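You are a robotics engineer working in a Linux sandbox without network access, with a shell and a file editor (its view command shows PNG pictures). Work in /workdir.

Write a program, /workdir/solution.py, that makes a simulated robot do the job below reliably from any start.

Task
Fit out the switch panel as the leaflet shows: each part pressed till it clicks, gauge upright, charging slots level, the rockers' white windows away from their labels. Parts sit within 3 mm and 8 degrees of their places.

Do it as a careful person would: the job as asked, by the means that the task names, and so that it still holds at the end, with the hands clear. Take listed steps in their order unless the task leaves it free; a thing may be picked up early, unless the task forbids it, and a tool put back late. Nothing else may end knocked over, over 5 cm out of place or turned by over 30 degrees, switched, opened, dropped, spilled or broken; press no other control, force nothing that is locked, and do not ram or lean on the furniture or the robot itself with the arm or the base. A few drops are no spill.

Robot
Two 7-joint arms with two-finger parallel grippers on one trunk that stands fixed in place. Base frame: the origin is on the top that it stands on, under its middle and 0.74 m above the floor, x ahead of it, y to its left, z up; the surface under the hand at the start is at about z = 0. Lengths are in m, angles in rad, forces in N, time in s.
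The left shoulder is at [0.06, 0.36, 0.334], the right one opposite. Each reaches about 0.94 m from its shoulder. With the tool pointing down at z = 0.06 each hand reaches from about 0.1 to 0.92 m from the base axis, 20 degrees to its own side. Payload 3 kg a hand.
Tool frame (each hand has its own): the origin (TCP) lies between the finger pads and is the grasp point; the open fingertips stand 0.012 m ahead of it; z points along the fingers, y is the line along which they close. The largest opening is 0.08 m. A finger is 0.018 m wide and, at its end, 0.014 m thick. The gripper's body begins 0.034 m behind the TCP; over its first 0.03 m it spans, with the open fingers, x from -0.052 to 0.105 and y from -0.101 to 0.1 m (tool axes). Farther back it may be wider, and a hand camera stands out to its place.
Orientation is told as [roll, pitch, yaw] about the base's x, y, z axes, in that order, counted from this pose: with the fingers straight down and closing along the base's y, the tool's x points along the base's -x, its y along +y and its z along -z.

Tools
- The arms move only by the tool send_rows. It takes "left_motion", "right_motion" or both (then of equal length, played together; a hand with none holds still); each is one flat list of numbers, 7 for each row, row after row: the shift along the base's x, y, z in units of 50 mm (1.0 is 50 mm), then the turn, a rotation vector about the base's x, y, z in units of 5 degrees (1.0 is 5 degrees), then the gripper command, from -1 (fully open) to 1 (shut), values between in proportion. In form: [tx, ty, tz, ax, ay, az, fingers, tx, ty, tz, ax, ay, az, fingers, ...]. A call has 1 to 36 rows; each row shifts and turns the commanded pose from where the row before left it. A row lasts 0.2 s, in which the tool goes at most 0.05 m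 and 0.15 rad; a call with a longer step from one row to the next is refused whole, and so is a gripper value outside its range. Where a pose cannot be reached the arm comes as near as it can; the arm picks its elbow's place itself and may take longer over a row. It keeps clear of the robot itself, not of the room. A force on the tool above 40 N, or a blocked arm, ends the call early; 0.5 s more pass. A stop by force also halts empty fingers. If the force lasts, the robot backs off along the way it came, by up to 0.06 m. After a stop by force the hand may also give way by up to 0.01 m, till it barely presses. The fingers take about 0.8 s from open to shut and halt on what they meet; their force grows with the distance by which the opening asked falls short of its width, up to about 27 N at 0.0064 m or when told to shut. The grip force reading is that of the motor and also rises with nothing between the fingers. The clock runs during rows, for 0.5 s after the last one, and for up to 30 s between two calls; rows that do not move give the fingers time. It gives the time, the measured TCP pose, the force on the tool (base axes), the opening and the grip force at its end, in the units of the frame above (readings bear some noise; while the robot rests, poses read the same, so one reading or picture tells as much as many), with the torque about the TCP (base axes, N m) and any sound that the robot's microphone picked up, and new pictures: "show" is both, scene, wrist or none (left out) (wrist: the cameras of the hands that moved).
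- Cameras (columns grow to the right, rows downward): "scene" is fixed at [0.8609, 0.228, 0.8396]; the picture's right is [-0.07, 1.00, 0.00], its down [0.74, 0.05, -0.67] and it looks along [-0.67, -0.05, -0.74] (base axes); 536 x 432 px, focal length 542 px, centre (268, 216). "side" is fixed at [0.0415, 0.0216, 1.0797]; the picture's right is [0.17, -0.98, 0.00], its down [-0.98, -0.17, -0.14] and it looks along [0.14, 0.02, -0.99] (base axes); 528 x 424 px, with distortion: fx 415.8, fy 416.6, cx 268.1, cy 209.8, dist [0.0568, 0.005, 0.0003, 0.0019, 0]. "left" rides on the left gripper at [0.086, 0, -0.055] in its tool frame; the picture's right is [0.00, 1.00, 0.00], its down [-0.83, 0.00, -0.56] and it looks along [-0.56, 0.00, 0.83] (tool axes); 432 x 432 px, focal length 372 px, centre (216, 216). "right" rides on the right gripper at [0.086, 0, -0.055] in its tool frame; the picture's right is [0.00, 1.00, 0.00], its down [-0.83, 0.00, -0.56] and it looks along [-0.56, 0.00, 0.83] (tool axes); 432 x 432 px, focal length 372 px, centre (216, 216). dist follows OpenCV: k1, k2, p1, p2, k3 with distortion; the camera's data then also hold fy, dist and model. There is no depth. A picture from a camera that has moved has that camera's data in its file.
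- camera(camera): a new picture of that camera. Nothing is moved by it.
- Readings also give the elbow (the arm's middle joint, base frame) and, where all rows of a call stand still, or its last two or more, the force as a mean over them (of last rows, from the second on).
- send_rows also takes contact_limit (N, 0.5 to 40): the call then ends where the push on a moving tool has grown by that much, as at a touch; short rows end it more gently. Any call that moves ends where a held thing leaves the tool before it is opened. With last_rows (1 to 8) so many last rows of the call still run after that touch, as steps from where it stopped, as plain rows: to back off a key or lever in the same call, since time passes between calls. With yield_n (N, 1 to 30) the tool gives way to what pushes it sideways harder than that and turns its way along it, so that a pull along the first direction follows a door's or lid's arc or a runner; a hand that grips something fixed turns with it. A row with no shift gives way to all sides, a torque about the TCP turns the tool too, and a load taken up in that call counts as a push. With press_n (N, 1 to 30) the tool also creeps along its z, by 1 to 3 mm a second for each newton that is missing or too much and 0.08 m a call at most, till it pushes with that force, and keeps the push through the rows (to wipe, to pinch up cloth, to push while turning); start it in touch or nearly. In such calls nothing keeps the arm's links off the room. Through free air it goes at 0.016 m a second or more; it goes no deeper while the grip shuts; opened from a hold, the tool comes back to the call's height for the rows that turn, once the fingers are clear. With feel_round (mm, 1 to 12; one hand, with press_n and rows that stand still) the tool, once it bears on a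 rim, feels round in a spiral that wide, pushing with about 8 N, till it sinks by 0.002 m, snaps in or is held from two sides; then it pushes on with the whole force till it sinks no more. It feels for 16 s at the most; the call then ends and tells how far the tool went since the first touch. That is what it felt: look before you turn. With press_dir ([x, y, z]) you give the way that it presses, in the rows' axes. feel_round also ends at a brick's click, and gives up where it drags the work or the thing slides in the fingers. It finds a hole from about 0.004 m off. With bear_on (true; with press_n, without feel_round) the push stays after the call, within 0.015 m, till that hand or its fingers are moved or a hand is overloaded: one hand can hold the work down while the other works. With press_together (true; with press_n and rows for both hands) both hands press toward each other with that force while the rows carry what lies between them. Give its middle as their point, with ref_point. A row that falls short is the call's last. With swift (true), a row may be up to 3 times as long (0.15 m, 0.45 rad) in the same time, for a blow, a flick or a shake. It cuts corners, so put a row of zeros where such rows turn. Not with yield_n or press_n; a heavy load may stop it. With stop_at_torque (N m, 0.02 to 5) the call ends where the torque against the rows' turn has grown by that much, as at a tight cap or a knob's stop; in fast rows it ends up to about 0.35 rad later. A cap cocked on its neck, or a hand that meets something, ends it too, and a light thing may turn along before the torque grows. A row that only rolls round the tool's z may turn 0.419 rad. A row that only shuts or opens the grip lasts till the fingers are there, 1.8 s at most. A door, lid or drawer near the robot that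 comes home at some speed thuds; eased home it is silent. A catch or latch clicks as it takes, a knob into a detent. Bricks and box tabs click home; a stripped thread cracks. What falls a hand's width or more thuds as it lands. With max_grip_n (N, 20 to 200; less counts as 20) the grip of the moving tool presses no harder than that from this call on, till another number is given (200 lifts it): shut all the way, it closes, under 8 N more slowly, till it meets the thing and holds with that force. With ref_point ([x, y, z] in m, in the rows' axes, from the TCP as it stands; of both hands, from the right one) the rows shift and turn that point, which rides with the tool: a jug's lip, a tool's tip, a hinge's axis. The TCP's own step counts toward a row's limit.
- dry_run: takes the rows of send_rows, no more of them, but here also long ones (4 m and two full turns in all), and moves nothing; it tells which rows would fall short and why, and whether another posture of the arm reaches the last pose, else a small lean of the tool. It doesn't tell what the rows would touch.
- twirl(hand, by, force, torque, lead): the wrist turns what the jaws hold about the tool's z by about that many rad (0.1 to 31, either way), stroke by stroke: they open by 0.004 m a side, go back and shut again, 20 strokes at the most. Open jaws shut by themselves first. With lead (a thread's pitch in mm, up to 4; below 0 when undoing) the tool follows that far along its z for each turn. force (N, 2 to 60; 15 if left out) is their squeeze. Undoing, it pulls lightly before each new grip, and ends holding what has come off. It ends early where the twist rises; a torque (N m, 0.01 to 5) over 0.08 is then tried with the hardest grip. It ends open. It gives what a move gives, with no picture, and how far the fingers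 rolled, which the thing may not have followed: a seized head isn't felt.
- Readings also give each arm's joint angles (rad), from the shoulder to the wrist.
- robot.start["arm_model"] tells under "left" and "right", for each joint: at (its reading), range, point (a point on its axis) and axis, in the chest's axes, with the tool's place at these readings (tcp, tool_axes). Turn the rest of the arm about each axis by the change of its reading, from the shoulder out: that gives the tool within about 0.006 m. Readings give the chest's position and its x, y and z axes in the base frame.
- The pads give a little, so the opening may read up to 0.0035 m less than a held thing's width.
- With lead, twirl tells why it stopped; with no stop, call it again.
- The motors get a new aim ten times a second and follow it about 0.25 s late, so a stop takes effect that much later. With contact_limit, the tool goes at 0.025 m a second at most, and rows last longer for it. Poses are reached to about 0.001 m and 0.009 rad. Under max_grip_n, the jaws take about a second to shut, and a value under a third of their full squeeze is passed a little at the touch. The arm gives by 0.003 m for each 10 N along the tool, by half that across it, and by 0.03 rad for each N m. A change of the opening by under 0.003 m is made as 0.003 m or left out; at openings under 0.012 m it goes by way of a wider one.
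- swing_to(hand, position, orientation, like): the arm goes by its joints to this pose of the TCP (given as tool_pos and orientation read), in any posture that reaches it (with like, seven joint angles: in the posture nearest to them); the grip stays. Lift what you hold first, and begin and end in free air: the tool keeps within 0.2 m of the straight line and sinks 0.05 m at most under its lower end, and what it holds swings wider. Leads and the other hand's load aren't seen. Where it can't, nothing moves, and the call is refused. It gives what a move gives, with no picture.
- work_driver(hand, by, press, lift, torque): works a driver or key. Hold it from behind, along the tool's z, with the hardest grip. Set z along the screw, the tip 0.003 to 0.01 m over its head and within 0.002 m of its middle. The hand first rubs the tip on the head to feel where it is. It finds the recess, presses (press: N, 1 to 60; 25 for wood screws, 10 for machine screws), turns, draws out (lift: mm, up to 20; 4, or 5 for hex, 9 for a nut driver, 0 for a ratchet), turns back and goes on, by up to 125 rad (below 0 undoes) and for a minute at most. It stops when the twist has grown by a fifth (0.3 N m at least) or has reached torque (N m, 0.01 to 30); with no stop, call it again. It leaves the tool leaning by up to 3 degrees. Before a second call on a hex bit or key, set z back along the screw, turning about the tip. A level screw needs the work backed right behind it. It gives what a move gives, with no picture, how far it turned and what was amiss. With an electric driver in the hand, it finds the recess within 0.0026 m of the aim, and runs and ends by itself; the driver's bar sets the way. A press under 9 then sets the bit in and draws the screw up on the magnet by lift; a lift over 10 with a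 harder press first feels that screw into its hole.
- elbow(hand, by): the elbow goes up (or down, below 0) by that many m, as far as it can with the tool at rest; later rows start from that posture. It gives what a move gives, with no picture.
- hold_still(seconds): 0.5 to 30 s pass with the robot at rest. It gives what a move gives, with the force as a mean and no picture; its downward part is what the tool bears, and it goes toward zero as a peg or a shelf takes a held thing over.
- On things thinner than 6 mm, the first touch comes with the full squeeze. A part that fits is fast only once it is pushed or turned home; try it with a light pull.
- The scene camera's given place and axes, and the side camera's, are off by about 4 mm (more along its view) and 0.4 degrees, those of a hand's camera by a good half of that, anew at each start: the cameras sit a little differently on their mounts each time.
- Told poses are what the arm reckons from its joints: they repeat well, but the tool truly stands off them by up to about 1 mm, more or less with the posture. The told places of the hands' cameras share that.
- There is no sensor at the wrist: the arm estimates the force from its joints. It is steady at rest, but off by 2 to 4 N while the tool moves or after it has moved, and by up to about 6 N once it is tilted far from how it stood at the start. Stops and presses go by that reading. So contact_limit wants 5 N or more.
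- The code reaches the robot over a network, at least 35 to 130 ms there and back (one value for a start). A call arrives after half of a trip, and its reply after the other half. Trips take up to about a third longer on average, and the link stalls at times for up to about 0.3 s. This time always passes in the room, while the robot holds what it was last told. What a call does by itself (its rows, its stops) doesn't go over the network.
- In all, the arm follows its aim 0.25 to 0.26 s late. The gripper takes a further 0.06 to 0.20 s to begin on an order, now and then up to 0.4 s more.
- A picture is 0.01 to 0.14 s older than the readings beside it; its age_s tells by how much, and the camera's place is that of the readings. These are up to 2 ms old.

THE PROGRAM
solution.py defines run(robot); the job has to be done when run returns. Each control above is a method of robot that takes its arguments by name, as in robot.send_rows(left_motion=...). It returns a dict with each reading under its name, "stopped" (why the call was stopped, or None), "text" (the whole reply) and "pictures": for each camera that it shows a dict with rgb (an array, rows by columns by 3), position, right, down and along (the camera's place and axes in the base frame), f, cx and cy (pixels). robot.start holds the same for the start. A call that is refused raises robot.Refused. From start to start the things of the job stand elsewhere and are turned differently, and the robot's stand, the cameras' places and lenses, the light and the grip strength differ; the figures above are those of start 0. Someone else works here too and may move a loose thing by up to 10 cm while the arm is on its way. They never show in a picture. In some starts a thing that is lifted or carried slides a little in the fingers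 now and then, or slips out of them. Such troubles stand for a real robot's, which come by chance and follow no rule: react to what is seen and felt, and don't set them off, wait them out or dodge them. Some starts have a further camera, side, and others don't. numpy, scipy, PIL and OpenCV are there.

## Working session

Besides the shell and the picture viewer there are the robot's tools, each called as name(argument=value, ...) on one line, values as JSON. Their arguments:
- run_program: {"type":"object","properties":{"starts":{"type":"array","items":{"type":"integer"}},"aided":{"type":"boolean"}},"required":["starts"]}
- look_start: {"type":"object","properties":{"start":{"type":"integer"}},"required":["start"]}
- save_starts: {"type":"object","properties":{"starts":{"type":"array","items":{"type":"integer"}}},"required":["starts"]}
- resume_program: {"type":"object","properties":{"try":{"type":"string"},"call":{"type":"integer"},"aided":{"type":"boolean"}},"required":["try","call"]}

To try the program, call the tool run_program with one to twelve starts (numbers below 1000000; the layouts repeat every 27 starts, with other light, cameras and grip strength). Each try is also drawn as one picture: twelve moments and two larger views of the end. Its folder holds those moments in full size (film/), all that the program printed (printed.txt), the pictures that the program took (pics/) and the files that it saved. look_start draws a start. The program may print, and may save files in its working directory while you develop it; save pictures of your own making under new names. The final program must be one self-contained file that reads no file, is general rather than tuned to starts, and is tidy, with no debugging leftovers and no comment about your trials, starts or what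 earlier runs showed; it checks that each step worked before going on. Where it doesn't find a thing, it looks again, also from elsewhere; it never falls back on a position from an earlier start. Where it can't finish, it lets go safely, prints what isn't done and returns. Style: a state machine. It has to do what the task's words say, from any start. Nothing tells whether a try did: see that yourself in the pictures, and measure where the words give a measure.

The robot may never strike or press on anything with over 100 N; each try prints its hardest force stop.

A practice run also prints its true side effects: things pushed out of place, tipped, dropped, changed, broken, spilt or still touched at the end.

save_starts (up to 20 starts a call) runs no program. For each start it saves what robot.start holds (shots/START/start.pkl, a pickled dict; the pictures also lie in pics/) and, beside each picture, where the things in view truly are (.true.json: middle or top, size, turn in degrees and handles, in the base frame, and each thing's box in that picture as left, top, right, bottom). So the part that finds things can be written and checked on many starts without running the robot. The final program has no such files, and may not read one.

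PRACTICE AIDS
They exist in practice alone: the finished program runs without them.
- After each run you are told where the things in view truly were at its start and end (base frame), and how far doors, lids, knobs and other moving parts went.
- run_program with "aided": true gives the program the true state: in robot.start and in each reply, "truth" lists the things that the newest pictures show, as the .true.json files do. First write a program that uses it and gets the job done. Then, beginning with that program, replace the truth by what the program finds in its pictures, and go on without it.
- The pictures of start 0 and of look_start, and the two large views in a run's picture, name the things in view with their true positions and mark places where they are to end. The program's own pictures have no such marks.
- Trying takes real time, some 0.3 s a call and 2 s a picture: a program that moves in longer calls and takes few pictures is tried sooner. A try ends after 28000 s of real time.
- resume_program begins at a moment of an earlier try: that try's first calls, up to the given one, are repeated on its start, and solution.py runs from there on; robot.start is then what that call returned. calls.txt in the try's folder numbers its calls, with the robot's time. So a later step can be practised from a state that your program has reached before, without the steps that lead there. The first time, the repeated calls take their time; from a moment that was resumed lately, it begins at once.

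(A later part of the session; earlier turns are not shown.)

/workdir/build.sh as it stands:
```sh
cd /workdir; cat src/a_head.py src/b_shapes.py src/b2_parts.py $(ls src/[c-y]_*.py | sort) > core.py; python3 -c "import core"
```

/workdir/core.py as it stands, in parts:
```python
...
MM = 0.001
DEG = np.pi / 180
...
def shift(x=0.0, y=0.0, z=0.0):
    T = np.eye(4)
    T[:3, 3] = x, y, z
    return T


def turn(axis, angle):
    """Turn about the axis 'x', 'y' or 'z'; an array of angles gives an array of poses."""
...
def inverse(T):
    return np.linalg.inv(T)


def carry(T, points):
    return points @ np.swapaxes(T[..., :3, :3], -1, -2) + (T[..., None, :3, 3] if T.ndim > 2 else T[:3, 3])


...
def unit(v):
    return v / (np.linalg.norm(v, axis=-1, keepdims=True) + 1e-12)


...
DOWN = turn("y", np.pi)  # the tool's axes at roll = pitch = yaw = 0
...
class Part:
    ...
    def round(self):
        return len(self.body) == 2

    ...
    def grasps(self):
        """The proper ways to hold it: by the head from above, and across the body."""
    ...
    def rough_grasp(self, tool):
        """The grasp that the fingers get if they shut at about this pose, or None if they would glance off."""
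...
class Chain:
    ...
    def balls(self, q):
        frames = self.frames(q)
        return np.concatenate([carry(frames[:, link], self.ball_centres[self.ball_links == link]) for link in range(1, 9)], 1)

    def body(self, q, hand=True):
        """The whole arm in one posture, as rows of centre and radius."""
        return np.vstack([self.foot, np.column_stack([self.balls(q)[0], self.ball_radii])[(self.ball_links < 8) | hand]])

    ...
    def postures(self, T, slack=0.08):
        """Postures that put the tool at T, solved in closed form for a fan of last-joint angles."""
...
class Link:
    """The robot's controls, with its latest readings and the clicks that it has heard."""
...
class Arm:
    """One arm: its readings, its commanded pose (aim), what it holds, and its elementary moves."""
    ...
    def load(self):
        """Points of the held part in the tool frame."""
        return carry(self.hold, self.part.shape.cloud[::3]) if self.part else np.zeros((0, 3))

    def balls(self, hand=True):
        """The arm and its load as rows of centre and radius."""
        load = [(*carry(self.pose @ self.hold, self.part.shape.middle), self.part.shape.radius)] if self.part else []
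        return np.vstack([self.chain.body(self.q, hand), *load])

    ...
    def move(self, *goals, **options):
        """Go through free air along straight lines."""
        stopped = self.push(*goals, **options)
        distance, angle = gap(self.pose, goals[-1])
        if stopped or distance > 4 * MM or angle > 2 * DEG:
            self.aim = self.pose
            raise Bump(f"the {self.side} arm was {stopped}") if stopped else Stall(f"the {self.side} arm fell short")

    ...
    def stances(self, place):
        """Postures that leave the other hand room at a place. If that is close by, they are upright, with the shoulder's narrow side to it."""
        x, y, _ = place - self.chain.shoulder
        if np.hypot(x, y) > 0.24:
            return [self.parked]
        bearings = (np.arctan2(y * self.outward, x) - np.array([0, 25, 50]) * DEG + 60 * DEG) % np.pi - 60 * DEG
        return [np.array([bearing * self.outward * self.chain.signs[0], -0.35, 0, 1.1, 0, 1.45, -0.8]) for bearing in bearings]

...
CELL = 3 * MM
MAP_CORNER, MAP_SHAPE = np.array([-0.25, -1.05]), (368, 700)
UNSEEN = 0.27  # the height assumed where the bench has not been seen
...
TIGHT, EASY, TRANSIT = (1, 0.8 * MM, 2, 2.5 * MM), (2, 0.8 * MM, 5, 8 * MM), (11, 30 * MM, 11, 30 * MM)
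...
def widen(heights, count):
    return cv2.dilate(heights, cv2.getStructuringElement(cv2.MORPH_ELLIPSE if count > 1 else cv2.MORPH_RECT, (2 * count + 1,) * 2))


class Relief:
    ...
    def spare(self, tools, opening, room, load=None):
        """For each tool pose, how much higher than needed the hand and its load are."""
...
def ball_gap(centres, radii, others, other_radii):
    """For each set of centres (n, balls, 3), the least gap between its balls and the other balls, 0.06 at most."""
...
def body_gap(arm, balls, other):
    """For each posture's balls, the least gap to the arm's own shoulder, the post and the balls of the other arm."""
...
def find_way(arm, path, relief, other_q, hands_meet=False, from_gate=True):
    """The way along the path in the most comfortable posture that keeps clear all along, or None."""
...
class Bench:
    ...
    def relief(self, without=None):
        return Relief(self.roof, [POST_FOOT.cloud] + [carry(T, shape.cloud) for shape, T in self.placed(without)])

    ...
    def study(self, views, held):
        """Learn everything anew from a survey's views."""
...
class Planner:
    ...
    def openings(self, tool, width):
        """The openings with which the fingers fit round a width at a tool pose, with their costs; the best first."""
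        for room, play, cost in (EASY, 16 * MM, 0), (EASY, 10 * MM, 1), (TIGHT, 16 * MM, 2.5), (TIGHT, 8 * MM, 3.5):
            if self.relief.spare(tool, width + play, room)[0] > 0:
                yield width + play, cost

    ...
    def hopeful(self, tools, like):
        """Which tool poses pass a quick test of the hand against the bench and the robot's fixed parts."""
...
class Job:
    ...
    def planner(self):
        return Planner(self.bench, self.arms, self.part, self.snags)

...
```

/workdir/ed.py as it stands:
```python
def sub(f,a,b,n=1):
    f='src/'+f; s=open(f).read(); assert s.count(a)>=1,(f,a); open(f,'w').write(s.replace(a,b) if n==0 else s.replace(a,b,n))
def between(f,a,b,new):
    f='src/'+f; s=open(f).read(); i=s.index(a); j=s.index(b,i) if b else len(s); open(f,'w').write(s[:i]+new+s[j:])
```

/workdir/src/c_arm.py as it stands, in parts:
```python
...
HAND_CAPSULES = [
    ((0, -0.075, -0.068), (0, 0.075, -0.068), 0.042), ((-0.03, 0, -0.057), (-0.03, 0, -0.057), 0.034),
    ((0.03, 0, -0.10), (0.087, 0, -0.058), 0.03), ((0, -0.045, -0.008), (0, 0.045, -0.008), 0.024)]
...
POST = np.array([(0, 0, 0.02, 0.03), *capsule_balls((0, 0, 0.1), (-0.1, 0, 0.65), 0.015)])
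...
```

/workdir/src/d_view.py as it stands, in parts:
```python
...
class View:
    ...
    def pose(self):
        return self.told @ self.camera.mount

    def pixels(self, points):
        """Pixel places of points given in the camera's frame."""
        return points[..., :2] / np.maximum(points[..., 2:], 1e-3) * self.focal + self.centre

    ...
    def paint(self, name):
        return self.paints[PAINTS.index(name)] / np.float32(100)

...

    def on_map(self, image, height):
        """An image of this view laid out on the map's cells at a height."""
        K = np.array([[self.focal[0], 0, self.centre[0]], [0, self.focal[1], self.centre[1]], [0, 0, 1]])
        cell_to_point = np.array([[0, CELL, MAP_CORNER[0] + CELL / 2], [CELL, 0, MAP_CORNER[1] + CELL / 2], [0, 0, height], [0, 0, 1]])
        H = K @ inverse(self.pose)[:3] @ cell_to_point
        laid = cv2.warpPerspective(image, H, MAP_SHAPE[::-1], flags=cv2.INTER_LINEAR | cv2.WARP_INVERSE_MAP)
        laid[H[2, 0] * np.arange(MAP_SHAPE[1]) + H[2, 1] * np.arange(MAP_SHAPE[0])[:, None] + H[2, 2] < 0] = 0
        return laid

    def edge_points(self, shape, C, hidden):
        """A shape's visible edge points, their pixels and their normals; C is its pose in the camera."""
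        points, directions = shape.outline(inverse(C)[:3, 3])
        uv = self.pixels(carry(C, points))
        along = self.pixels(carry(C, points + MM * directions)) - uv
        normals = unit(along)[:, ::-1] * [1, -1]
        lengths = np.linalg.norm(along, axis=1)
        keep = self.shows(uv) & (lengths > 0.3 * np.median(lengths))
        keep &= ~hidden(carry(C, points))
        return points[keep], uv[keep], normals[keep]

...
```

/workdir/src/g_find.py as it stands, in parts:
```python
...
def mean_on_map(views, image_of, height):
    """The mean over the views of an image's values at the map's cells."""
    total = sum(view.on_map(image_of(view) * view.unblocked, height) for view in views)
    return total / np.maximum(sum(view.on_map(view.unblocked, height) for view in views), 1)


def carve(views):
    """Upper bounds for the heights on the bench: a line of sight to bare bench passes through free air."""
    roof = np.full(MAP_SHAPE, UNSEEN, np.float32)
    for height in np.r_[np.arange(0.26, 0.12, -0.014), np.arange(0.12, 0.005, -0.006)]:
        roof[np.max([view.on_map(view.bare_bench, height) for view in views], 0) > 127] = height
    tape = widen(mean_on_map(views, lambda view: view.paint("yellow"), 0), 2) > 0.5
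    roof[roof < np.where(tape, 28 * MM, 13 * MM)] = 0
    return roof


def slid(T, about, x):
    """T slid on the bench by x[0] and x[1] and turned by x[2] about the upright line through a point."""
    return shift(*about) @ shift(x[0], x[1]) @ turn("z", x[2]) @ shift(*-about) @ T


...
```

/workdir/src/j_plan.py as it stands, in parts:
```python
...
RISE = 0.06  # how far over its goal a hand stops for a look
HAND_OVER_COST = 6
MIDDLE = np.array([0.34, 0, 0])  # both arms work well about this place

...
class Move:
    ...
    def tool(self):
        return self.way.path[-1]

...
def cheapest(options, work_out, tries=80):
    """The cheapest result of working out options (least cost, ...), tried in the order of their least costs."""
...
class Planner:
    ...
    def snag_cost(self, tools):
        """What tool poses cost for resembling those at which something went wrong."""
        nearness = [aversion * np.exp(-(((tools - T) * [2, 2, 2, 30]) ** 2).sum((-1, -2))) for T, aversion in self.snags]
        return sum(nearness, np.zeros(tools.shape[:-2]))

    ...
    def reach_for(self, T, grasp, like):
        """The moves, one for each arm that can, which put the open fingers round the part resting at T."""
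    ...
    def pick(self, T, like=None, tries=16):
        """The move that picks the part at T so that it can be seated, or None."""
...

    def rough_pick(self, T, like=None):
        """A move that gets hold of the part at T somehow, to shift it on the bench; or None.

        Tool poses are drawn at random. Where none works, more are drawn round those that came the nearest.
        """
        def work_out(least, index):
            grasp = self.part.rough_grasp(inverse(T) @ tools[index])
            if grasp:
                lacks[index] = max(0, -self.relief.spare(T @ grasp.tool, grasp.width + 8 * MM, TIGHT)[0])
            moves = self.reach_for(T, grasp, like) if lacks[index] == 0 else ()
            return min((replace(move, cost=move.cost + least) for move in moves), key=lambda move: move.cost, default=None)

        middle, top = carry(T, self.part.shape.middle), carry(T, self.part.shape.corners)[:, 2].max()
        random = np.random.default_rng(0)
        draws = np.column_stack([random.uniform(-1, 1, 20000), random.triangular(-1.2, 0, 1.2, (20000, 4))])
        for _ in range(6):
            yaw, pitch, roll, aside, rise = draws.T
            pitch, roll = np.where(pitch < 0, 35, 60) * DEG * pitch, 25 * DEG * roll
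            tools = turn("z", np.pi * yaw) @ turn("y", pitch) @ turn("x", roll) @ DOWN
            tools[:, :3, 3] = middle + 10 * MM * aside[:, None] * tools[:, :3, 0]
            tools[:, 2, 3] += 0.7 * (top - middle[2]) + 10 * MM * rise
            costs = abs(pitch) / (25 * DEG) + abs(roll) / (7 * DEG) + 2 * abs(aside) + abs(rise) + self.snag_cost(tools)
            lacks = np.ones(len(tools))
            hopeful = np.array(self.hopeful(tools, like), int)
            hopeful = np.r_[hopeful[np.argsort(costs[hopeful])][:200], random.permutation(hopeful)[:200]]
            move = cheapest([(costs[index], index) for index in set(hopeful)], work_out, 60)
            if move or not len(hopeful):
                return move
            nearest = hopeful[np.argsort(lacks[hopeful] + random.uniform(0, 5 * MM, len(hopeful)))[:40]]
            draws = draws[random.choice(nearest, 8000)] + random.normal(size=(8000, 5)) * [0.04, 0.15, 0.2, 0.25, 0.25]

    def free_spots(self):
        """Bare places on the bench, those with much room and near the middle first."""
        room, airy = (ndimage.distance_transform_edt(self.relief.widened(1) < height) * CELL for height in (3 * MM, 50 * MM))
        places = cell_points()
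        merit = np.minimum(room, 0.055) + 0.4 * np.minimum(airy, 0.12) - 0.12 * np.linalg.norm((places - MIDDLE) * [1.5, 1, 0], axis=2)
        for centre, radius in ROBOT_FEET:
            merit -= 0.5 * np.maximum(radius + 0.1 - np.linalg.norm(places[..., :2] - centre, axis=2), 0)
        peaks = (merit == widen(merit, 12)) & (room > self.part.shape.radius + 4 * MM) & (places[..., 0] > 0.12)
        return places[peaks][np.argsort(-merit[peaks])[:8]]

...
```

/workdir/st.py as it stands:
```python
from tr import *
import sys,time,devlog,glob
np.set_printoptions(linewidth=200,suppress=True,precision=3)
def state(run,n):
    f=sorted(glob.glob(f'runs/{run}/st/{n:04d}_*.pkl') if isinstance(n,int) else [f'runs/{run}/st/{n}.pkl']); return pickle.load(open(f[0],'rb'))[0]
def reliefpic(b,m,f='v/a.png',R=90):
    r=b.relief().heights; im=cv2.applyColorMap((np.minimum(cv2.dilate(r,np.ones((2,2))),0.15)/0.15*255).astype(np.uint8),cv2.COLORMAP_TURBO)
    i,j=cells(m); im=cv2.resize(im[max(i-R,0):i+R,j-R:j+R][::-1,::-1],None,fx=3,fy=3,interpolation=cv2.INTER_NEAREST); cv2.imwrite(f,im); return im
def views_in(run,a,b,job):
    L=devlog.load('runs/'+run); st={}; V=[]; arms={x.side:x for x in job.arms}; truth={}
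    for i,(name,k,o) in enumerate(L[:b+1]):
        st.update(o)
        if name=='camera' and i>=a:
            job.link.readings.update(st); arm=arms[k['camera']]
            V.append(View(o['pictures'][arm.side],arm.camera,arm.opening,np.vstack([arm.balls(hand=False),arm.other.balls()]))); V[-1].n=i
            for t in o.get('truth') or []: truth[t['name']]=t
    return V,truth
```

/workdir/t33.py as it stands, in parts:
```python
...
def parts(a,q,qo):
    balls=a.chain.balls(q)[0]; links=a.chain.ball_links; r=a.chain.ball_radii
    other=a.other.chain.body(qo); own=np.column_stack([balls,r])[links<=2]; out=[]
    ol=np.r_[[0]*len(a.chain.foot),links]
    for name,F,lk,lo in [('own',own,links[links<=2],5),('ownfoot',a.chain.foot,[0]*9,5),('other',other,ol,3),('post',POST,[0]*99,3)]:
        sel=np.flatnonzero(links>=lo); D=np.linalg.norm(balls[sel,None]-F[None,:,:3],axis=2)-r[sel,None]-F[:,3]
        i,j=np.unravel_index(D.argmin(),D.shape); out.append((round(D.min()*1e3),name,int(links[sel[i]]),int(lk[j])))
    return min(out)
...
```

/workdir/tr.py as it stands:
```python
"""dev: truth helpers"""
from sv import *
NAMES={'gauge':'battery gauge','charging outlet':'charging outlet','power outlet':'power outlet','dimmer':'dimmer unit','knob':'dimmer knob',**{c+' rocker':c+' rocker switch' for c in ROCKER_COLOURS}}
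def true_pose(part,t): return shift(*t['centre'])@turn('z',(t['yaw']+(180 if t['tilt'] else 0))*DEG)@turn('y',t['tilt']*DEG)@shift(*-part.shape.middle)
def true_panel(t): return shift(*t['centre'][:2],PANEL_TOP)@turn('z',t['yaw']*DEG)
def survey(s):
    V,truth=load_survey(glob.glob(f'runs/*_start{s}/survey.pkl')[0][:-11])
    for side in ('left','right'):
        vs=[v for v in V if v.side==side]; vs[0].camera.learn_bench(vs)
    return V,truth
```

View /workdir/v/a.png

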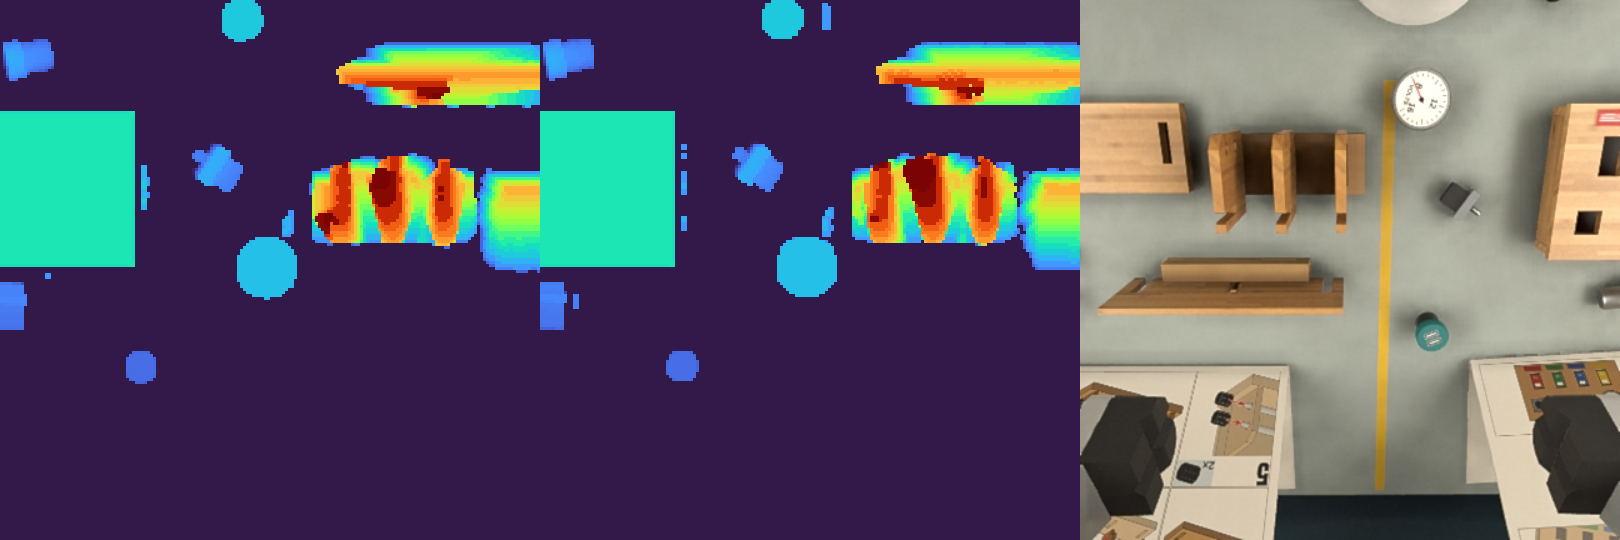

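```bash
cd /workdir && export OPENBLAS_NUM_THREADS=1 && cat > t90.py <<'E'
from st import *
job=state('034_start56','0065_approach'); p=job.part; m=job.move
for a in job.arms: a.random=np.random.default_rng(0)
def detail(arm,q,oq):
    b=arm.chain.balls(q); l,r=arm.chain.ball_links,arm.chain.ball_radii; o=arm.other.chain.body(oq); ol=np.r_[[0]*len(arm.chain.foot),l]
    D=np.linalg.norm(b[0][:,None]-o[None,:,:3],axis=2)-r[:,None]-o[None,:,3]; D[l<3]=1; i,j=np.unravel_index(D.argmin(),D.shape)
    P=np.linalg.norm(b[0][:,None]-POST[None,:,:3],axis=2)-r[:,None]-POST[None,:,3]; P[l<3]=1
    return f'other {D.min():.3f} link {l[i]} {np.round(b[0][i],2)} vs {ol[j]} {np.round(o[j],2)} post {P.min():.3f} all {body_gap(arm,b,o)[0]:.3f}'
for T,q in zip(m.way.path,m.way.postures): print(np.round(T[:3,3],3),np.round(T[:3,2],2),np.round(T[:3,0],2),np.round(q,2),detail(m.arm,q,m.way.other_q))
pl=job.planner(); T=p.pose
tools=T@np.array([g.tool for g in p.grasps]); H=pl.hopeful(tools,None); print(len(tools),len(H))
for i in H:
    g=p.grasps[i]; o=list(pl.openings(tools[i],g.width))
    if g.kind=='head': print(np.round(tools[i][:3,2],2),np.round(tools[i][:3,0],2),len(o),round(pl.relief.spare(tools[i],g.width+8*MM,TIGHT)[0],3),[[bool(find_way(a,[shift(z=0.03)@tools[i],tools[i]],pl.relief,s,from_gate=False)) for s in a.other.stances(T[:3,3])] for a in job.arms] if o else '')
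E
python t90.py | head -70; grep -n -A14 "^80 t" runs/022_start29/trace.txt | cut -c1-100
```

```text
[ 0.246 -0.243  0.139] [-0.14 -0.25 -0.96] [ 0.93 -0.36 -0.04] [ 0.3   0.76  0.96  2.02 -0.69  0.57 -1.86] other 0.083 link 8 [ 0.23 -0.29  0.23] vs 1 [ 0.06 -0.37  0.19  0.06] post 0.192 all 0.060
[ 0.203 -0.355  0.098] [-0.14 -0.25 -0.96] [ 0.93 -0.36 -0.04] [ 0.67  1.01  0.82  1.59 -0.74  0.67 -1.8 ] other 0.026 link 8 [ 0.19 -0.41  0.18] vs 1 [ 0.06 -0.37  0.19  0.06] post 0.201 all 0.026
[ 0.203 -0.355  0.038] [-0.14 -0.25 -0.96] [ 0.93 -0.36 -0.04] [ 0.72  1.11  0.75  1.54 -0.78  0.6  -1.79] other 0.027 link 8 [ 0.18 -0.33  0.09] vs 0 [ 0.05 -0.36  0.06  0.08] post 0.195 all 0.027
828 0
10:80 t=134/154 recover [gauge]
11:80 t=134/154 choose [gauge]
12:80 t=134/155 approach [gauge] left rough 37.0
13-   !! the left arm cannot follow the planned way
14-84 t=137/157 recover [gauge]
15-84 t=137/157 choose [gauge]
16-84 t=137/158 approach [gauge] left rough 46.6
17-   !! the left arm cannot follow the planned way
18-88 t=141/160 recover [gauge]
19-88 t=141/160 choose [gauge]
20-88 t=141/160 approach [gauge] left rough 65.5
21-   !! the left arm cannot follow the planned way
22-91 t=143/162 recover [gauge]
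23-91 t=143/162 choose [gauge]
24-91 t=143/162 approach [gauge] left rough 79.8
25-   !! the left arm cannot follow the planned way
26-94 t=146/164 recover [gauge]
```

```bash
cd /workdir && export OPENBLAS_NUM_THREADS=1 && cp -r src src_bak_034 && python - <<'E'
from ed import *
between('d_view.py','''    def on_map(self, image, height):''','''    def edge_points''','''    def homography(self, height):
        """From the map's cells at a height to the pixels."""
        K = np.array([[self.focal[0], 0, self.centre[0]], [0, self.focal[1], self.centre[1]], [0, 0, 1]])
        cell_to_point = np.array([[0, CELL, MAP_CORNER[0] + CELL / 2], [CELL, 0, MAP_CORNER[1] + CELL / 2], [0, 0, height], [0, 0, 1]])
        return K @ inverse(self.pose)[:3] @ cell_to_point

    def on_map(self, image, height):
        """An image of this view laid out on the map's cells at a height."""
        H = self.homography(height)
        laid = cv2.warpPerspective(image, H, MAP_SHAPE[::-1], flags=cv2.INTER_LINEAR | cv2.WARP_INVERSE_MAP)
        laid[H[2, 0] * np.arange(MAP_SHAPE[1]) + H[2, 1] * np.arange(MAP_SHAPE[0])[:, None] + H[2, 2] < 0] = 0
        return laid

''')
between('g_find.py','''def carve(views):''','''def slid(''','''def carve(views):
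    """Upper bounds for the heights on the bench: a line of sight to bare bench, or to a line of tape on it, passes through free air."""
    yellow = mean_on_map(views, lambda view: view.paint("yellow"), 0)
    tape = widen(cv2.morphologyEx(np.uint8(widen(yellow, 1) > 0.25), cv2.MORPH_OPEN, np.ones((25, 1))), 1)
    flat = {view: view.bare_bench | 255 * (cv2.warpPerspective(tape, view.homography(0), view.size.tolist()) & (widen(view.paint("yellow"), 3) > 0.5))
            for view in views}
    roof = np.full(MAP_SHAPE, UNSEEN, np.float32)
    for height in np.r_[np.arange(0.26, 0.12, -0.014), np.arange(0.12, 0.005, -0.006)]:
        roof[np.max([view.on_map(flat[view], height) for view in views], 0) > 127] = height
    roof[roof < np.where(widen(yellow, 2) > 0.5, 28 * MM, 13 * MM)] = 0
    return roof


''')
between('j_plan.py','''    def rough_pick(self, T, like=None):''','''    def free_spots''','''    def rough_pick(self, T, like=None):
        """A move that gets hold of the part at T somehow, to shift it on the bench; or None.

        Tool poses are drawn at random. Until one works with ease, more are drawn round those that came the nearest.
        """
        def work_out(least, index):
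            grasp = self.part.rough_grasp(inverse(T) @ tools[index])
            if grasp:
                lacks[index] = max(0, -self.relief.spare(T @ grasp.tool, grasp.width + 8 * MM, TIGHT)[0])
            moves = self.reach_for(T, grasp, like) if lacks[index] == 0 else ()
            return min((replace(move, cost=move.cost + least) for move in moves), key=lambda move: move.cost, default=None)

        middle, top = carry(T, self.part.shape.middle), carry(T, self.part.shape.corners)[:, 2].max()
        random, found = self.arms[0].random, []
        draws = np.column_stack([random.uniform(-np.pi, np.pi, 20000), random.triangular([-0.75, -0.5, -1.2, -1.2], 0, [1.25, 0.5, 1.2, 1.2], (20000, 4))])
        if like:
            draws[:, :3] = Rotation.from_matrix((like.tool @ DOWN)[:3, :3]).as_euler("ZYX") + 0.1 * random.normal(size=(20000, 3))
        for _ in range(6):
            yaw, pitch, roll, aside, rise = draws.T
            tools = turn("z", yaw) @ turn("y", pitch) @ turn("x", roll) @ DOWN
            tools[:, :3, 3] = middle + 10 * MM * aside[:, None] * tools[:, :3, 0]
            tools[:, 2, 3] += 0.7 * (top - middle[2]) + 10 * MM * rise
            costs = abs(pitch) / (25 * DEG) + abs(roll) / (7 * DEG) + 2 * abs(aside) + abs(rise) + self.snag_cost(tools)
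            lacks = np.ones(len(tools))
            hopeful = np.array(self.hopeful(tools, like), int)
            hopeful = np.r_[hopeful[np.argsort(costs[hopeful])][:200], random.permutation(hopeful)[:200]]
            found += filter(None, [cheapest([(costs[index], index) for index in set(hopeful)], work_out, 60 + 340 * bool(found))])
            if any(move.cost < EASY_COST for move in found) or not len(hopeful):
                break
            nearest = hopeful[np.argsort((lacks + costs * 0.3 * MM)[hopeful] + random.uniform(0, 5 * MM, len(hopeful)))[:40]]
            draws = draws[random.choice(nearest, 8000)] + random.normal(size=(8000, 5)) * [0.12, 0.15, 0.09, 0.25, 0.25]
        return min(found, key=lambda move: move.cost, default=None)

''')
sub('j_plan.py','''HAND_OVER_COST = 6
''','''HAND_OVER_COST, EASY_COST = 6, 8
''')
E
sh build.sh
cat > t91.py <<'E'
from st import *
job=state('034_start56','0065_choose'); p=job.bench.parts[0]
for a in job.arms: a.random=np.random.default_rng(0)
def detail(arm,q,oq): return body_gap(arm,arm.chain.balls(q),arm.other.chain.body(oq))[0]
def show():
    for k in range(3):
        t0=time.time(); pl=job.planner(); m=pl.pick(p.pose) or pl.rough_pick(p.pose)
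        print(m and (m.arm.side,m.grasp.kind,round(m.cost,1),np.round(m.tool[:3,3],3),np.round(m.tool[:3,2],2),np.round(m.tool[:3,0],2),np.round([detail(m.arm,q,m.way.other_q) for q in m.way.postures],3)),f'{time.time()-t0:.1f}s')
show(); a=reliefpic(job.bench,p.pose[:3,3],R=130)
V,truth=views_in('034_start56',0,65,job); job.bench.study(V,[]); show()
b=reliefpic(job.bench,p.pose[:3,3],R=130); cv2.imwrite('v/a.png',np.hstack([a,b]))
E
python t91.py
```

```text
('left', 'rough', np.float64(10.4), array([ 0.198, -0.354,  0.035]), array([-0.23, -0.26, -0.94]), array([ 0.92, -0.36, -0.12]), array([0.06 , 0.028, 0.027])) 13.2s
('left', 'rough', np.float64(10.8), array([ 0.199, -0.355,  0.035]), array([-0.21, -0.25, -0.95]), array([ 0.94, -0.32, -0.12]), array([0.06 , 0.027, 0.026])) 8.0s
('left', 'rough', np.float64(10.6), array([ 0.199, -0.354,  0.036]), array([-0.21, -0.22, -0.95]), array([ 0.93, -0.35, -0.13]), array([0.06 , 0.028, 0.027])) 10.4s
('left', 'rough', np.float64(9.7), array([ 0.198, -0.354,  0.035]), array([-0.24, -0.18, -0.95]), array([ 0.91, -0.39, -0.16]), array([0.06 , 0.028, 0.028])) 33.4s
('left', 'rough', np.float64(9.7), array([ 0.199, -0.354,  0.038]), array([-0.22, -0.13, -0.97]), array([ 0.91, -0.39, -0.15]), array([0.06 , 0.028, 0.028])) 44.6s
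('left', 'rough', np.float64(9.8), array([ 0.199, -0.355,  0.035]), array([-0.22, -0.13, -0.97]), array([ 0.9 , -0.4 , -0.15]), array([0.06 , 0.028, 0.027])) 39.5s
```

View /workdir/v/a.png

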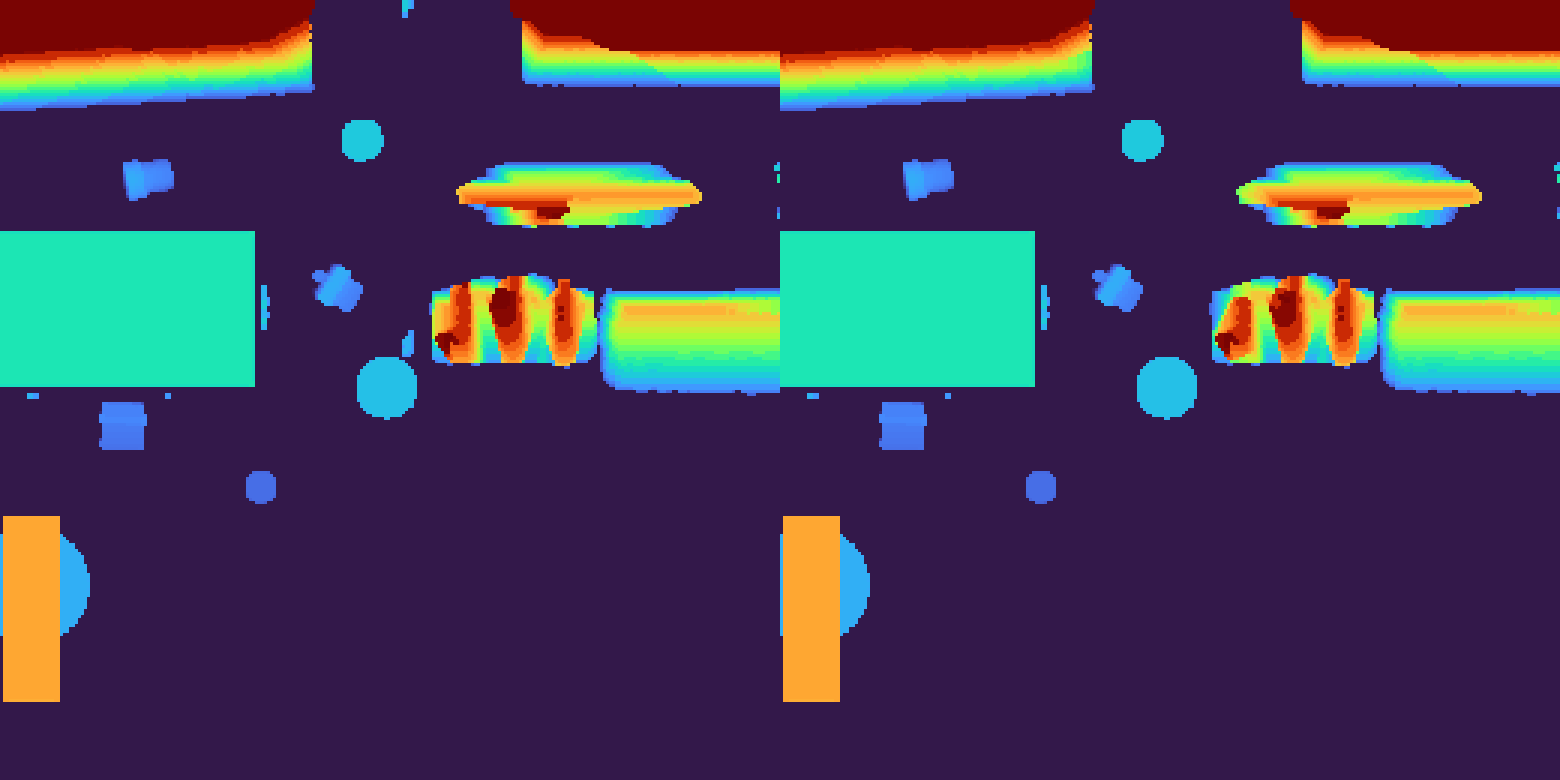

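```bash
cd /workdir && export OPENBLAS_NUM_THREADS=1 && cat > t92.py <<'E'
from st import *
job=state('034_start56','0065_choose'); p=job.bench.parts[0]
V,truth=views_in('034_start56',0,65,job); job.bench.study(V,[])
for a in job.arms: a.random=np.random.default_rng(0)
job.link.robot=None
for q in job.bench.parts: q.shape.aspects={}
pickle.dump(job,open('v/job56.pkl','wb'))
pl=job.planner(); T=p.pose; chain=job.arms[0].chain
fixed, hand = np.vstack([POST] + [arm.chain.foot for arm in job.arms]), chain.ball_links == 8
mid=carry(T,p.shape.middle)
for pitch in -30,-15,0,15,30,40,50,60:
    row=[]
    for yaw in range(0,360,20):
        tool=turn('z',yaw*DEG)@turn('y',pitch*DEG)@DOWN; tool[:3,3]=mid; tool[2,3]=0.036
        g=ball_gap(carry(tool[None],chain.ball_centres[hand]),chain.ball_radii[hand],fixed[:,:3],fixed[:,3])[0]
        s=pl.relief.spare(tool,0.064,TIGHT)[0]; r=p.rough_grasp(inverse(T)@tool)
        row.append(f"{g*1e3:3.0f}{'.' if s<0 else '+'}{'g' if r else ' '}")
    print(f'{pitch:3d}',' '.join(row))
print('   ',' '.join(f'{y:5d}' for y in range(0,360,20)))
print((turn('y',0.5)@DOWN)[:3,:3].round(2))
E
python t92.py
```

```text
-30 -63+g -49.g -31.g -46.g -44.g -25.g   1.g  23.g  39.g  42.g  42.g  26.g   6.g -21.g -41.g -47+g -35+g -43+g
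-15 -60+g -47.g -16.g -33.g -40.g -31.g -10.g  15.g  26.g  25.g  26.g  19.g  -6.g -27+g -39+g -35+g -18+g -42+g
  0 -40.g -31.g  -8.g -19.g -34+g -35.g -22.g  -1.g  11+g   9.g  10.g   4.g -19.g -34+g -35+g -22+g  -3+g -28+g
 15 -16.g -10.g   7.g  -6.g -27+g -39.g -35.g -18.g  -3+g  -7+g  -4.g -13.g -33.g -40.g -31.g -10.g  10.g  -7.g
 30   7.g  10.g  21.g   6.g -21+g -41.g -47.g -35.g -14+g -20+g -16.g -31.g -46.g -44.g -25.g   1.g  23.g  12.g
 40  25.g  27.g  27.g  13+g -16+g -42.g -54+g -46.g -24+g -25+g -21.g -42.g -55.g -45.g -22.g   7.g  25.g  27.g
 50  42.g  43.g  28.g  14+g -12+g -41.g -60+g -56+g -34+g -28+g -31.g -53.g -62.g -46.g -18.g  12.g  26.g  41.g
 60  51.g  44.g  29.g  15+g  -8.g -40.g -64.g -64.g -42+g -32+g -40+g -61.g -67.g -46.g -14.g  13.g  26.g  41.g
        0    20    40    60    80   100   120   140   160   180   200   220   240   260   280   300   320   340
[[-0.88  0.   -0.48]
 [ 0.    1.    0.  ]
 [ 0.48  0.   -0.88]]
```

```bash
cd /workdir && export OPENBLAS_NUM_THREADS=1 && grep -n "gauge" runs/022_start29/trace.txt | grep "approach\|pick\|lay" | cut -c1-80 | tail -8; cat > t93.py <<'E'
"""all dry runs after approach: model gap against the robot's verdict"""
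from st import *
rows=[]
for r in sorted(glob.glob('runs/*/log.pkl')):
    r=r[5:-8]
    if int(r[:3])<19 or not glob.glob(f'runs/{r}/st/0000*'): continue
    L=None
    for f in sorted(glob.glob(f'runs/{r}/st/*_approach.pkl')+glob.glob(f'runs/{r}/st/*_carry_to_seat.pkl')):
        try: job=pickle.load(open(f,'rb'))[0]
        except Exception: continue
        m=job.move; arm=m.arm; n=int(f.split('/')[-1][:4])
        best=None
        for q in m.way.postures[1:]:
            b=arm.chain.balls(q)[0]; l,rr=arm.chain.ball_links,arm.chain.ball_radii
            o=np.vstack([arm.other.chain.body(m.way.other_q),POST,arm.chain.foot,np.column_stack([b,rr])[l<=2]]); ol=np.r_[[0]*7,l,[20]*len(POST),[10]*7,10+l[l<=2]]
            D=np.linalg.norm(b[:,None]-o[None,:,:3],axis=2)-rr[:,None]-o[None,:,3]; D[l<5]=1; i,j=np.unravel_index(D.argmin(),D.shape)
            if best is None or D.min()<best[0]: best=(D.min(),l[i],arm.chain.ball_centres[i],ol[j],b[i]-o[j,:3],o[j])
        if best[0]>0.045: continue
        L=L or devlog.load('runs/'+r)
        t=next((o['text'] for name,k,o in L[n:n+25] if name=='dry_run'),'')
        rows.append((best[3],best[0],f"{r} {n} gap {best[0]*1e3:.0f} link {best[1]} {np.round(best[2]*1e3)} vs {best[3]} z {best[5][2]:.2f} dir {np.round(unit(best[4]),1)} {'SHORT '+t.split('(')[1][:75] if 'fall short' in t else 'ok'}"))
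seen=set()
for a,b,s in sorted(rows,key=lambda r:r[:2]):
    k=s.split(' ',2)[2]
    if k not in seen: print(s)
    seen.add(k)
E
python t93.py | cut -c1-170
```

```text
28:94 t=146/165 approach [gauge] left rough 93.3
32:97 t=148/166 approach [gauge] left rough 97.9
36:101 t=152/169 approach [gauge] left rough 115.3
39:107 t=157/174 pick [gauge] left rough 90.9
41:112 t=167/181 lay_down [gauge]
45:114 t=171/185 lay_down [gauge]
53:187 t=277/281 approach [gauge] right head 1.1
56:194 t=304/296 pick [gauge] right head 1.1
022_start45 622 gap 24 link 8 [  0.  75. -68.] vs 0 z 0.06 dir [ 0.6 -0.8  0.2] ok
022_start29 69 gap 24 link 8 [-30.  -0. -57.] vs 0 z 0.06 dir [0.9 0.2 0.2] SHORT row 6: the arm would meet the robot's body; short by 0.009 m and 0.0 rad; n
022_start29 88 gap 25 link 8 [-30.  -0. -57.] vs 0 z 0.06 dir [0.9 0.2 0.2] SHORT row 6: the arm would meet the robot's body; short by 0.006 m and 0.0 rad; n
023_start40 271 gap 26 link 8 [-30.  -0. -57.] vs 0 z 0.06 dir [0.6 0.8 0.2] SHORT row 6: the arm would meet the robot's body; short by 0.003 m and 0.0 rad; n
034_start64 66 gap 26 link 8 [ 87.  -0. -58.] vs 0 z 0.06 dir [0.9 0.3 0.2] ok
022_start29 462 gap 27 link 8 [-30.  -0. -57.] vs 0 z 0.06 dir [0.3 0.9 0.2] ok
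022_start29 76 gap 27 link 8 [-30.  -0. -57.] vs 0 z 0.06 dir [1.  0.2 0.2] SHORT row 6: the arm would meet the robot's body; short by 0.009 m and 0.0 rad; n
034_start89 436 gap 28 link 8 [  0.  75. -68.] vs 0 z 0.06 dir [0.9 0.4 0.3] ok
022_start29 80 gap 28 link 8 [-30.  -0. -57.] vs 0 z 0.06 dir [0.9 0.2 0.2] SHORT row 6: the arm would meet the robot's body; short by 0.007 m and 0.0 rad; n
032_start62 952 gap 29 link 8 [  0.  75. -68.] vs 0 z 0.06 dir [0.9 0.4 0.3] ok
034_start67 571 gap 29 link 8 [  0.  75. -68.] vs 0 z 0.06 dir [ 0.7 -0.7  0.2] ok
034_start67 280 gap 29 link 8 [ 0. 45. -8.] vs 0 z 0.00 dir [0.8 0.5 0.2] ok
023_start40 589 gap 30 link 8 [  0.  75. -68.] vs 0 z 0.06 dir [ 0.7 -0.7  0.2] ok
028_start44 582 gap 31 link 8 [-30.   0. -57.] vs 0 z 0.06 dir [ 0.4 -0.9  0.2] ok
034_start58 548 gap 32 link 8 [-30.   0. -57.] vs 0 z 0.06 dir [ 0.2 -1.   0.2] ok
023_start39 66 gap 32 link 8 [-30.  -0. -57.] vs 0 z 0.06 dir [0.8 0.5 0.3] SHORT row 7: the arm would meet the robot's body; short by 0.026 m and 0.0 rad; n
034_start131 517 gap 33 link 8 [  0.  75. -68.] vs 0 z 0.06 dir [ 1.  -0.2  0.2] ok
028_start31 462 gap 33 link 8 [-30.   0. -57.] vs 0 z 0.06 dir [ 0.2 -1.   0.2] ok
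028_start32 434 gap 34 link 8 [-30.   0. -57.] vs 0 z 0.06 dir [ 0.3 -0.9  0.2] ok
028_start44 193 gap 34 link 8 [  0.  75. -68.] vs 0 z 0.06 dir [0.7 0.7 0.2] ok
023_start48 215 gap 34 link 8 [-30.  -0. -57.] vs 0 z 0.06 dir [0.5 0.8 0.2] ok
022_start45 138 gap 34 link 8 [-30.  -0. -57.] vs 0 z 0.06 dir [0.4 0.9 0.2] ok
028_start43 139 gap 35 link 8 [-30.  -0. -57.] vs 0 z 0.06 dir [0.8 0.6 0.2] ok
022_start45 462 gap 35 link 8 [-30.   0. -57.] vs 0 z 0.06 dir [ 0.5 -0.9  0.1] ok
022_start45 715 gap 37 link 8 [ 87.   0. -58.] vs 0 z 0.06 dir [ 0.3 -1.   0.2] ok
023_start53 619 gap 37 link 8 [-30.  -0. -57.] vs 0 z 0.06 dir [0.5 0.8 0.2] ok
028_start32 136 gap 38 link 8 [  0.  75. -68.] vs 0 z 0.06 dir [ 1.  -0.   0.1] ok
028_start44 965 gap 39 link 8 [-30.   0. -57.] vs 0 z 0.06 dir [ 0.9 -0.5  0.2] ok
022_start37 931 gap 39 link 8 [  0.  75. -68.] vs 0 z 0.06 dir [ 0.1 -1.   0.2] ok
022_start41 430 gap 39 link 8 [-30.   0. -57.] vs 0 z 0.06 dir [ 0.6 -0.8  0.2] ok
028_start43 321 gap 39 link 8 [  0.  75. -68.] vs 0 z 0.06 dir [0.8 0.6 0.1] ok
023_start30 190 gap 40 link 8 [-30.  -0. -57.] vs 0 z 0.06 dir [0.6 0.7 0.3] ok
034_start64 741 gap 40 link 8 [  0.  75. -68.] vs 0 z 0.06 dir [ 0.1 -1.   0.2] ok
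032_start77 1102 gap 41 link 8 [  0.  75. -68.] vs 0 z 0.06 dir [ 0.9 -0.3  0.2] ok
022_start29 97 gap 24 link 8 [  0.  75. -68.] vs 1 z 0.14 dir [ 0.9 -0.3  0.1] SHORT row 6: the arm would meet the robot's body; short by 0.013 m and 0.0 rad; n
022_start41 185 gap 25 link 8 [  0.  75. -68.] vs 1 z 0.14 dir [ 1. -0. -0.] ok
023_start39 73 gap 25 link 8 [ 87.  -0. -58.] vs 1 z 0.14 dir [ 0.9  0.3 -0.1] SHORT row 7: the arm would meet the robot's body; short by 0.026 m and 0.0 rad; n
022_start29 84 gap 25 link 8 [  0.  75. -68.] vs 1 z 0.19 dir [ 1.  -0.2 -0. ] SHORT row 7: the arm would meet the robot's body; short by 0.03 m and 0.0 rad; no
034_start56 65 gap 26 link 8 [  0.  75. -68.] vs 1 z 0.19 dir [ 1.  -0.3 -0. ] SHORT row 6: the arm would meet the robot's body; short by 0.01 m and 0.0 rad; an
022_start29 91 gap 26 link 8 [  0.  75. -68.] vs 1 z 0.19 dir [ 1.  -0.2 -0. ] SHORT row 6: the arm would meet the robot's body; short by 0.013 m and 0.0 rad; n
028_start43 237 gap 28 link 6 [-88.   0. 685.] vs 1 z 0.14 dir [ 0.6 -0.8 -0. ] SHORT row 7: the arm would meet the robot's body; short by 0.004 m and 0.0 rad; a
022_start29 101 gap 29 link 8 [  0.  75. -68.] vs 1 z 0.19 dir [ 1.  -0.2 -0. ] SHORT row 6: the arm would meet the robot's body; short by 0.008 m and 0.0 rad; n
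022_start37 69 gap 29 link 8 [  0. -75. -68.] vs 1 z 0.14 dir [ 0.9 -0.5  0. ] ok
028_start30 426 gap 30 link 5 [  0. -75. 700.] vs 1 z 0.33 dir [1.  0.2 0.1] ok
023_start40 277 gap 32 link 8 [ 87.  -0. -58.] vs 1 z 0.14 dir [ 0.7  0.7 -0.1] SHORT row 6: the arm would meet the robot's body; short by 0.003 m and 0.0 rad; n
034_start58 697 gap 35 link 8 [  0. -75. -68.] vs 1 z 0.14 dir [ 0.8 -0.6 -0.1] ok
028_start30 130 gap 40 link 8 [  0.  75. -68.] vs 1 z 0.14 dir [0.9 0.4 0.2] ok
034_start58 614 gap 29 link 6 [-88.   0. 685.] vs 2 z 0.33 dir [ 0.9 -0.5  0.1] ok
023_start53 711 gap 30 link 5 [  0. -90. 640.] vs 2 z 0.33 dir [ 0.5  0.5 -0.7] ok
022_start37 176 gap 33 link 5 [  0. -75. 700.] vs 2 z 0.33 dir [ 1.   0.2 -0.2] ok
023_start53 135 gap 40 link 5 [  0. -75. 700.] vs 2 z 0.33 dir [ 0.7  0.6 -0.4] ok
028_start44 521 gap 41 link 5 [  0.  75. 700.] vs 2 z 0.33 dir [ 0.7 -0.6 -0.3] ok
023_start30 294 gap 44 link 5 [  0. -75. 700.] vs 2 z 0.33 dir [ 0.8  0.5 -0. ] ok
028_start30 236 gap 45 link 5 [  0. -75. 700.] vs 2 z 0.33 dir [0.9 0.5 0. ] ok
023_start53 65 gap 25 link 8 [  0. -75. -68.] vs 10 z 0.06 dir [ 0.4 -0.9  0.3] ok
022_start53 79 gap 29 link 8 [  0. -75. -68.] vs 10 z 0.06 dir [ 0.4 -0.9  0.3] ok
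022_start53 81 gap 38 link 8 [  0.  75. -68.] vs 10 z 0.06 dir [ 0.4 -0.9  0.3] ok
022_start53 69 gap 40 link 8 [  0.  75. -68.] vs 10 z 0.06 dir [ 0.3 -0.9  0.2] ok
023_start30 65 gap 26 link 8 [ 87.   0. -58.] vs 11 z 0.24 dir [ 0.5 -0.8 -0.3] ok
022_start53 80 gap 36 link 6 [-88.   0. 685.] vs 11 z 0.28 dir [ 0.8 -0.5 -0.2] ok
022_start53 204 gap 41 link 6 [-88.   0. 685.] vs 11 z 0.33 dir [ 0.4 -0.9 -0.3] ok
023_start30 325 gap 43 link 5 [  0.   0. 700.] vs 11 z 0.33 dir [-0.1 -1.  -0.3] ok
028_start30 263 gap 44 link 5 [  0.   0. 700.] vs 11 z 0.33 dir [-0.1 -1.  -0.3] ok
028_start30 539 gap 36 link 6 [-88.   0. 685.] vs 12 z 0.33 dir [-0.2  0.9 -0.3] ok
028_start44 65 gap 28 link 8 [  0. -75. -68.] vs 20 z 0.10 dir [ 0.3 -1.   0.1] ok
028_start35 192 gap 28 link 8 [  0. -45.  -8.] vs 20 z 0.02 dir [0.6 0.8 0.2] ok
034_start89 310 gap 29 link 8 [  0. -45.  -8.] vs 20 z 0.02 dir [0.6 0.8 0.2] ok
023_start39 546 gap 29 link 8 [ 87.   0. -58.] vs 20 z 0.02 dir [0.5 0.8 0.3] ok
022_start45 873 gap 32 link 8 [  0.  75. -68.] vs 20 z 0.12 dir [ 0.4 -0.9  0.1] ok
023_start39 326 gap 34 link 8 [ 87.  -0. -58.] vs 20 z 0.10 dir [ 0.5 -0.9 -0.1] ok
023_start48 601 gap 36 link 6 [-88.  -0. 685.] vs 20 z 0.25 dir [ 1.  -0.   0.2] ok
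032_start62 448 gap 38 link 5 [  0.  75. 700.] vs 20 z 0.25 dir [0.9 0.4 0.1] ok
023_start48 834 gap 39 link 8 [-30.  -0. -57.] vs 20 z 0.11 dir [ 1.  -0.1  0.2] ok
022_start45 753 gap 40 link 5 [  0. -75. 700.] vs 20 z 0.24 dir [0.9 0.5 0.2] ok
023_start48 78 gap 40 link 5 [  0. -75. 700.] vs 20 z 0.28 dir [0.8 0.6 0.1] ok
022_start45 989 gap 42 link 8 [  0. -75. -68.] vs 20 z 0.12 dir [ 0.4 -0.9  0.1] ok
022_start37 764 gap 44 link 5 [  0. -75. 700.] vs 20 z 0.24 dir [ 0.8 -0.6  0.1] ok
```

```bash
cd /workdir && export OPENBLAS_NUM_THREADS=1 && python - <<'E'
from ed import *
sub('c_arm.py','((-0.03, 0, -0.057), (-0.03, 0, -0.057), 0.034)','((-0.034, 0, -0.057), (-0.034, 0, -0.057), 0.036)')
E
sh build.sh; cat > t94.py <<'E'
from st import *
job=pickle.load(open('v/job56.pkl','rb')); p=job.bench.parts[0]
L=devlog.load('runs/034_start56'); lk=Link.__new__(Link); lk.readings=dict(L[0][2])
for a in job.arms: a.chain=Arm(lk,a.side).chain
pickle.dump(job,open('v/job56.pkl','wb'))
pl=job.planner(); T=p.pose; chain=job.arms[0].chain
fixed, hand = np.vstack([POST] + [arm.chain.foot for arm in job.arms]), chain.ball_links == 8
mid=carry(T,p.shape.middle); R=np.random.default_rng(0); out=[]
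for k in range(12):
    d=R.uniform([-np.pi,-0.8,-0.8,-0.016,0.025],[np.pi,1.25,0.8,0.016,0.048],(20000,5))
    tools=turn('z',d[:,0])@turn('y',d[:,1])@turn('x',d[:,2])@DOWN; tools[:,:3,3]=mid+d[:,3:4]*tools[:,:3,0]; tools[:,2,3]+=d[:,4]-mid[2]
    H=np.array(pl.hopeful(tools,None),int)
    g=ball_gap(carry(tools[H],chain.ball_centres[hand]),chain.ball_radii[hand],fixed[:,:3],fixed[:,3])
    for i,gg in zip(H,g):
        r=p.rough_grasp(inverse(T)@tools[i])
        if r and pl.relief.spare(T@r.tool,r.width+8*MM,TIGHT)[0]>0: out.append((gg,d[i],r))
print(len(out)); out.sort(key=lambda o:-o[0])
for gg,d,r in out[:200:5]:
    m=list(pl.reach_for(T,r,None))
    print(round(gg*1e3),np.round(d[:3]/DEG),np.round(d[3:]*1e3),'w',round(r.width*1e3),round(r.cost,1),[(x.arm.side,round(float(x.cost),1)) for x in m])
E
python t94.py
```

```text
25
28 [53. 47.  3.] [-15.  47.] w 56 0.4 [('left', 6.8), ('right', 11.2)]
26 [156.  -9.  20.] [ 1. 40.] w 56 1.4 [('left', 8.4)]
26 [59. 37.  6.] [-15.  40.] w 56 1.1 [('left', 9.2)]
25 [ 43.  42. -11.] [-8. 47.] w 57 0.8 []
24 [56. 53.  3.] [-12.  44.] w 56 0.2 []
```

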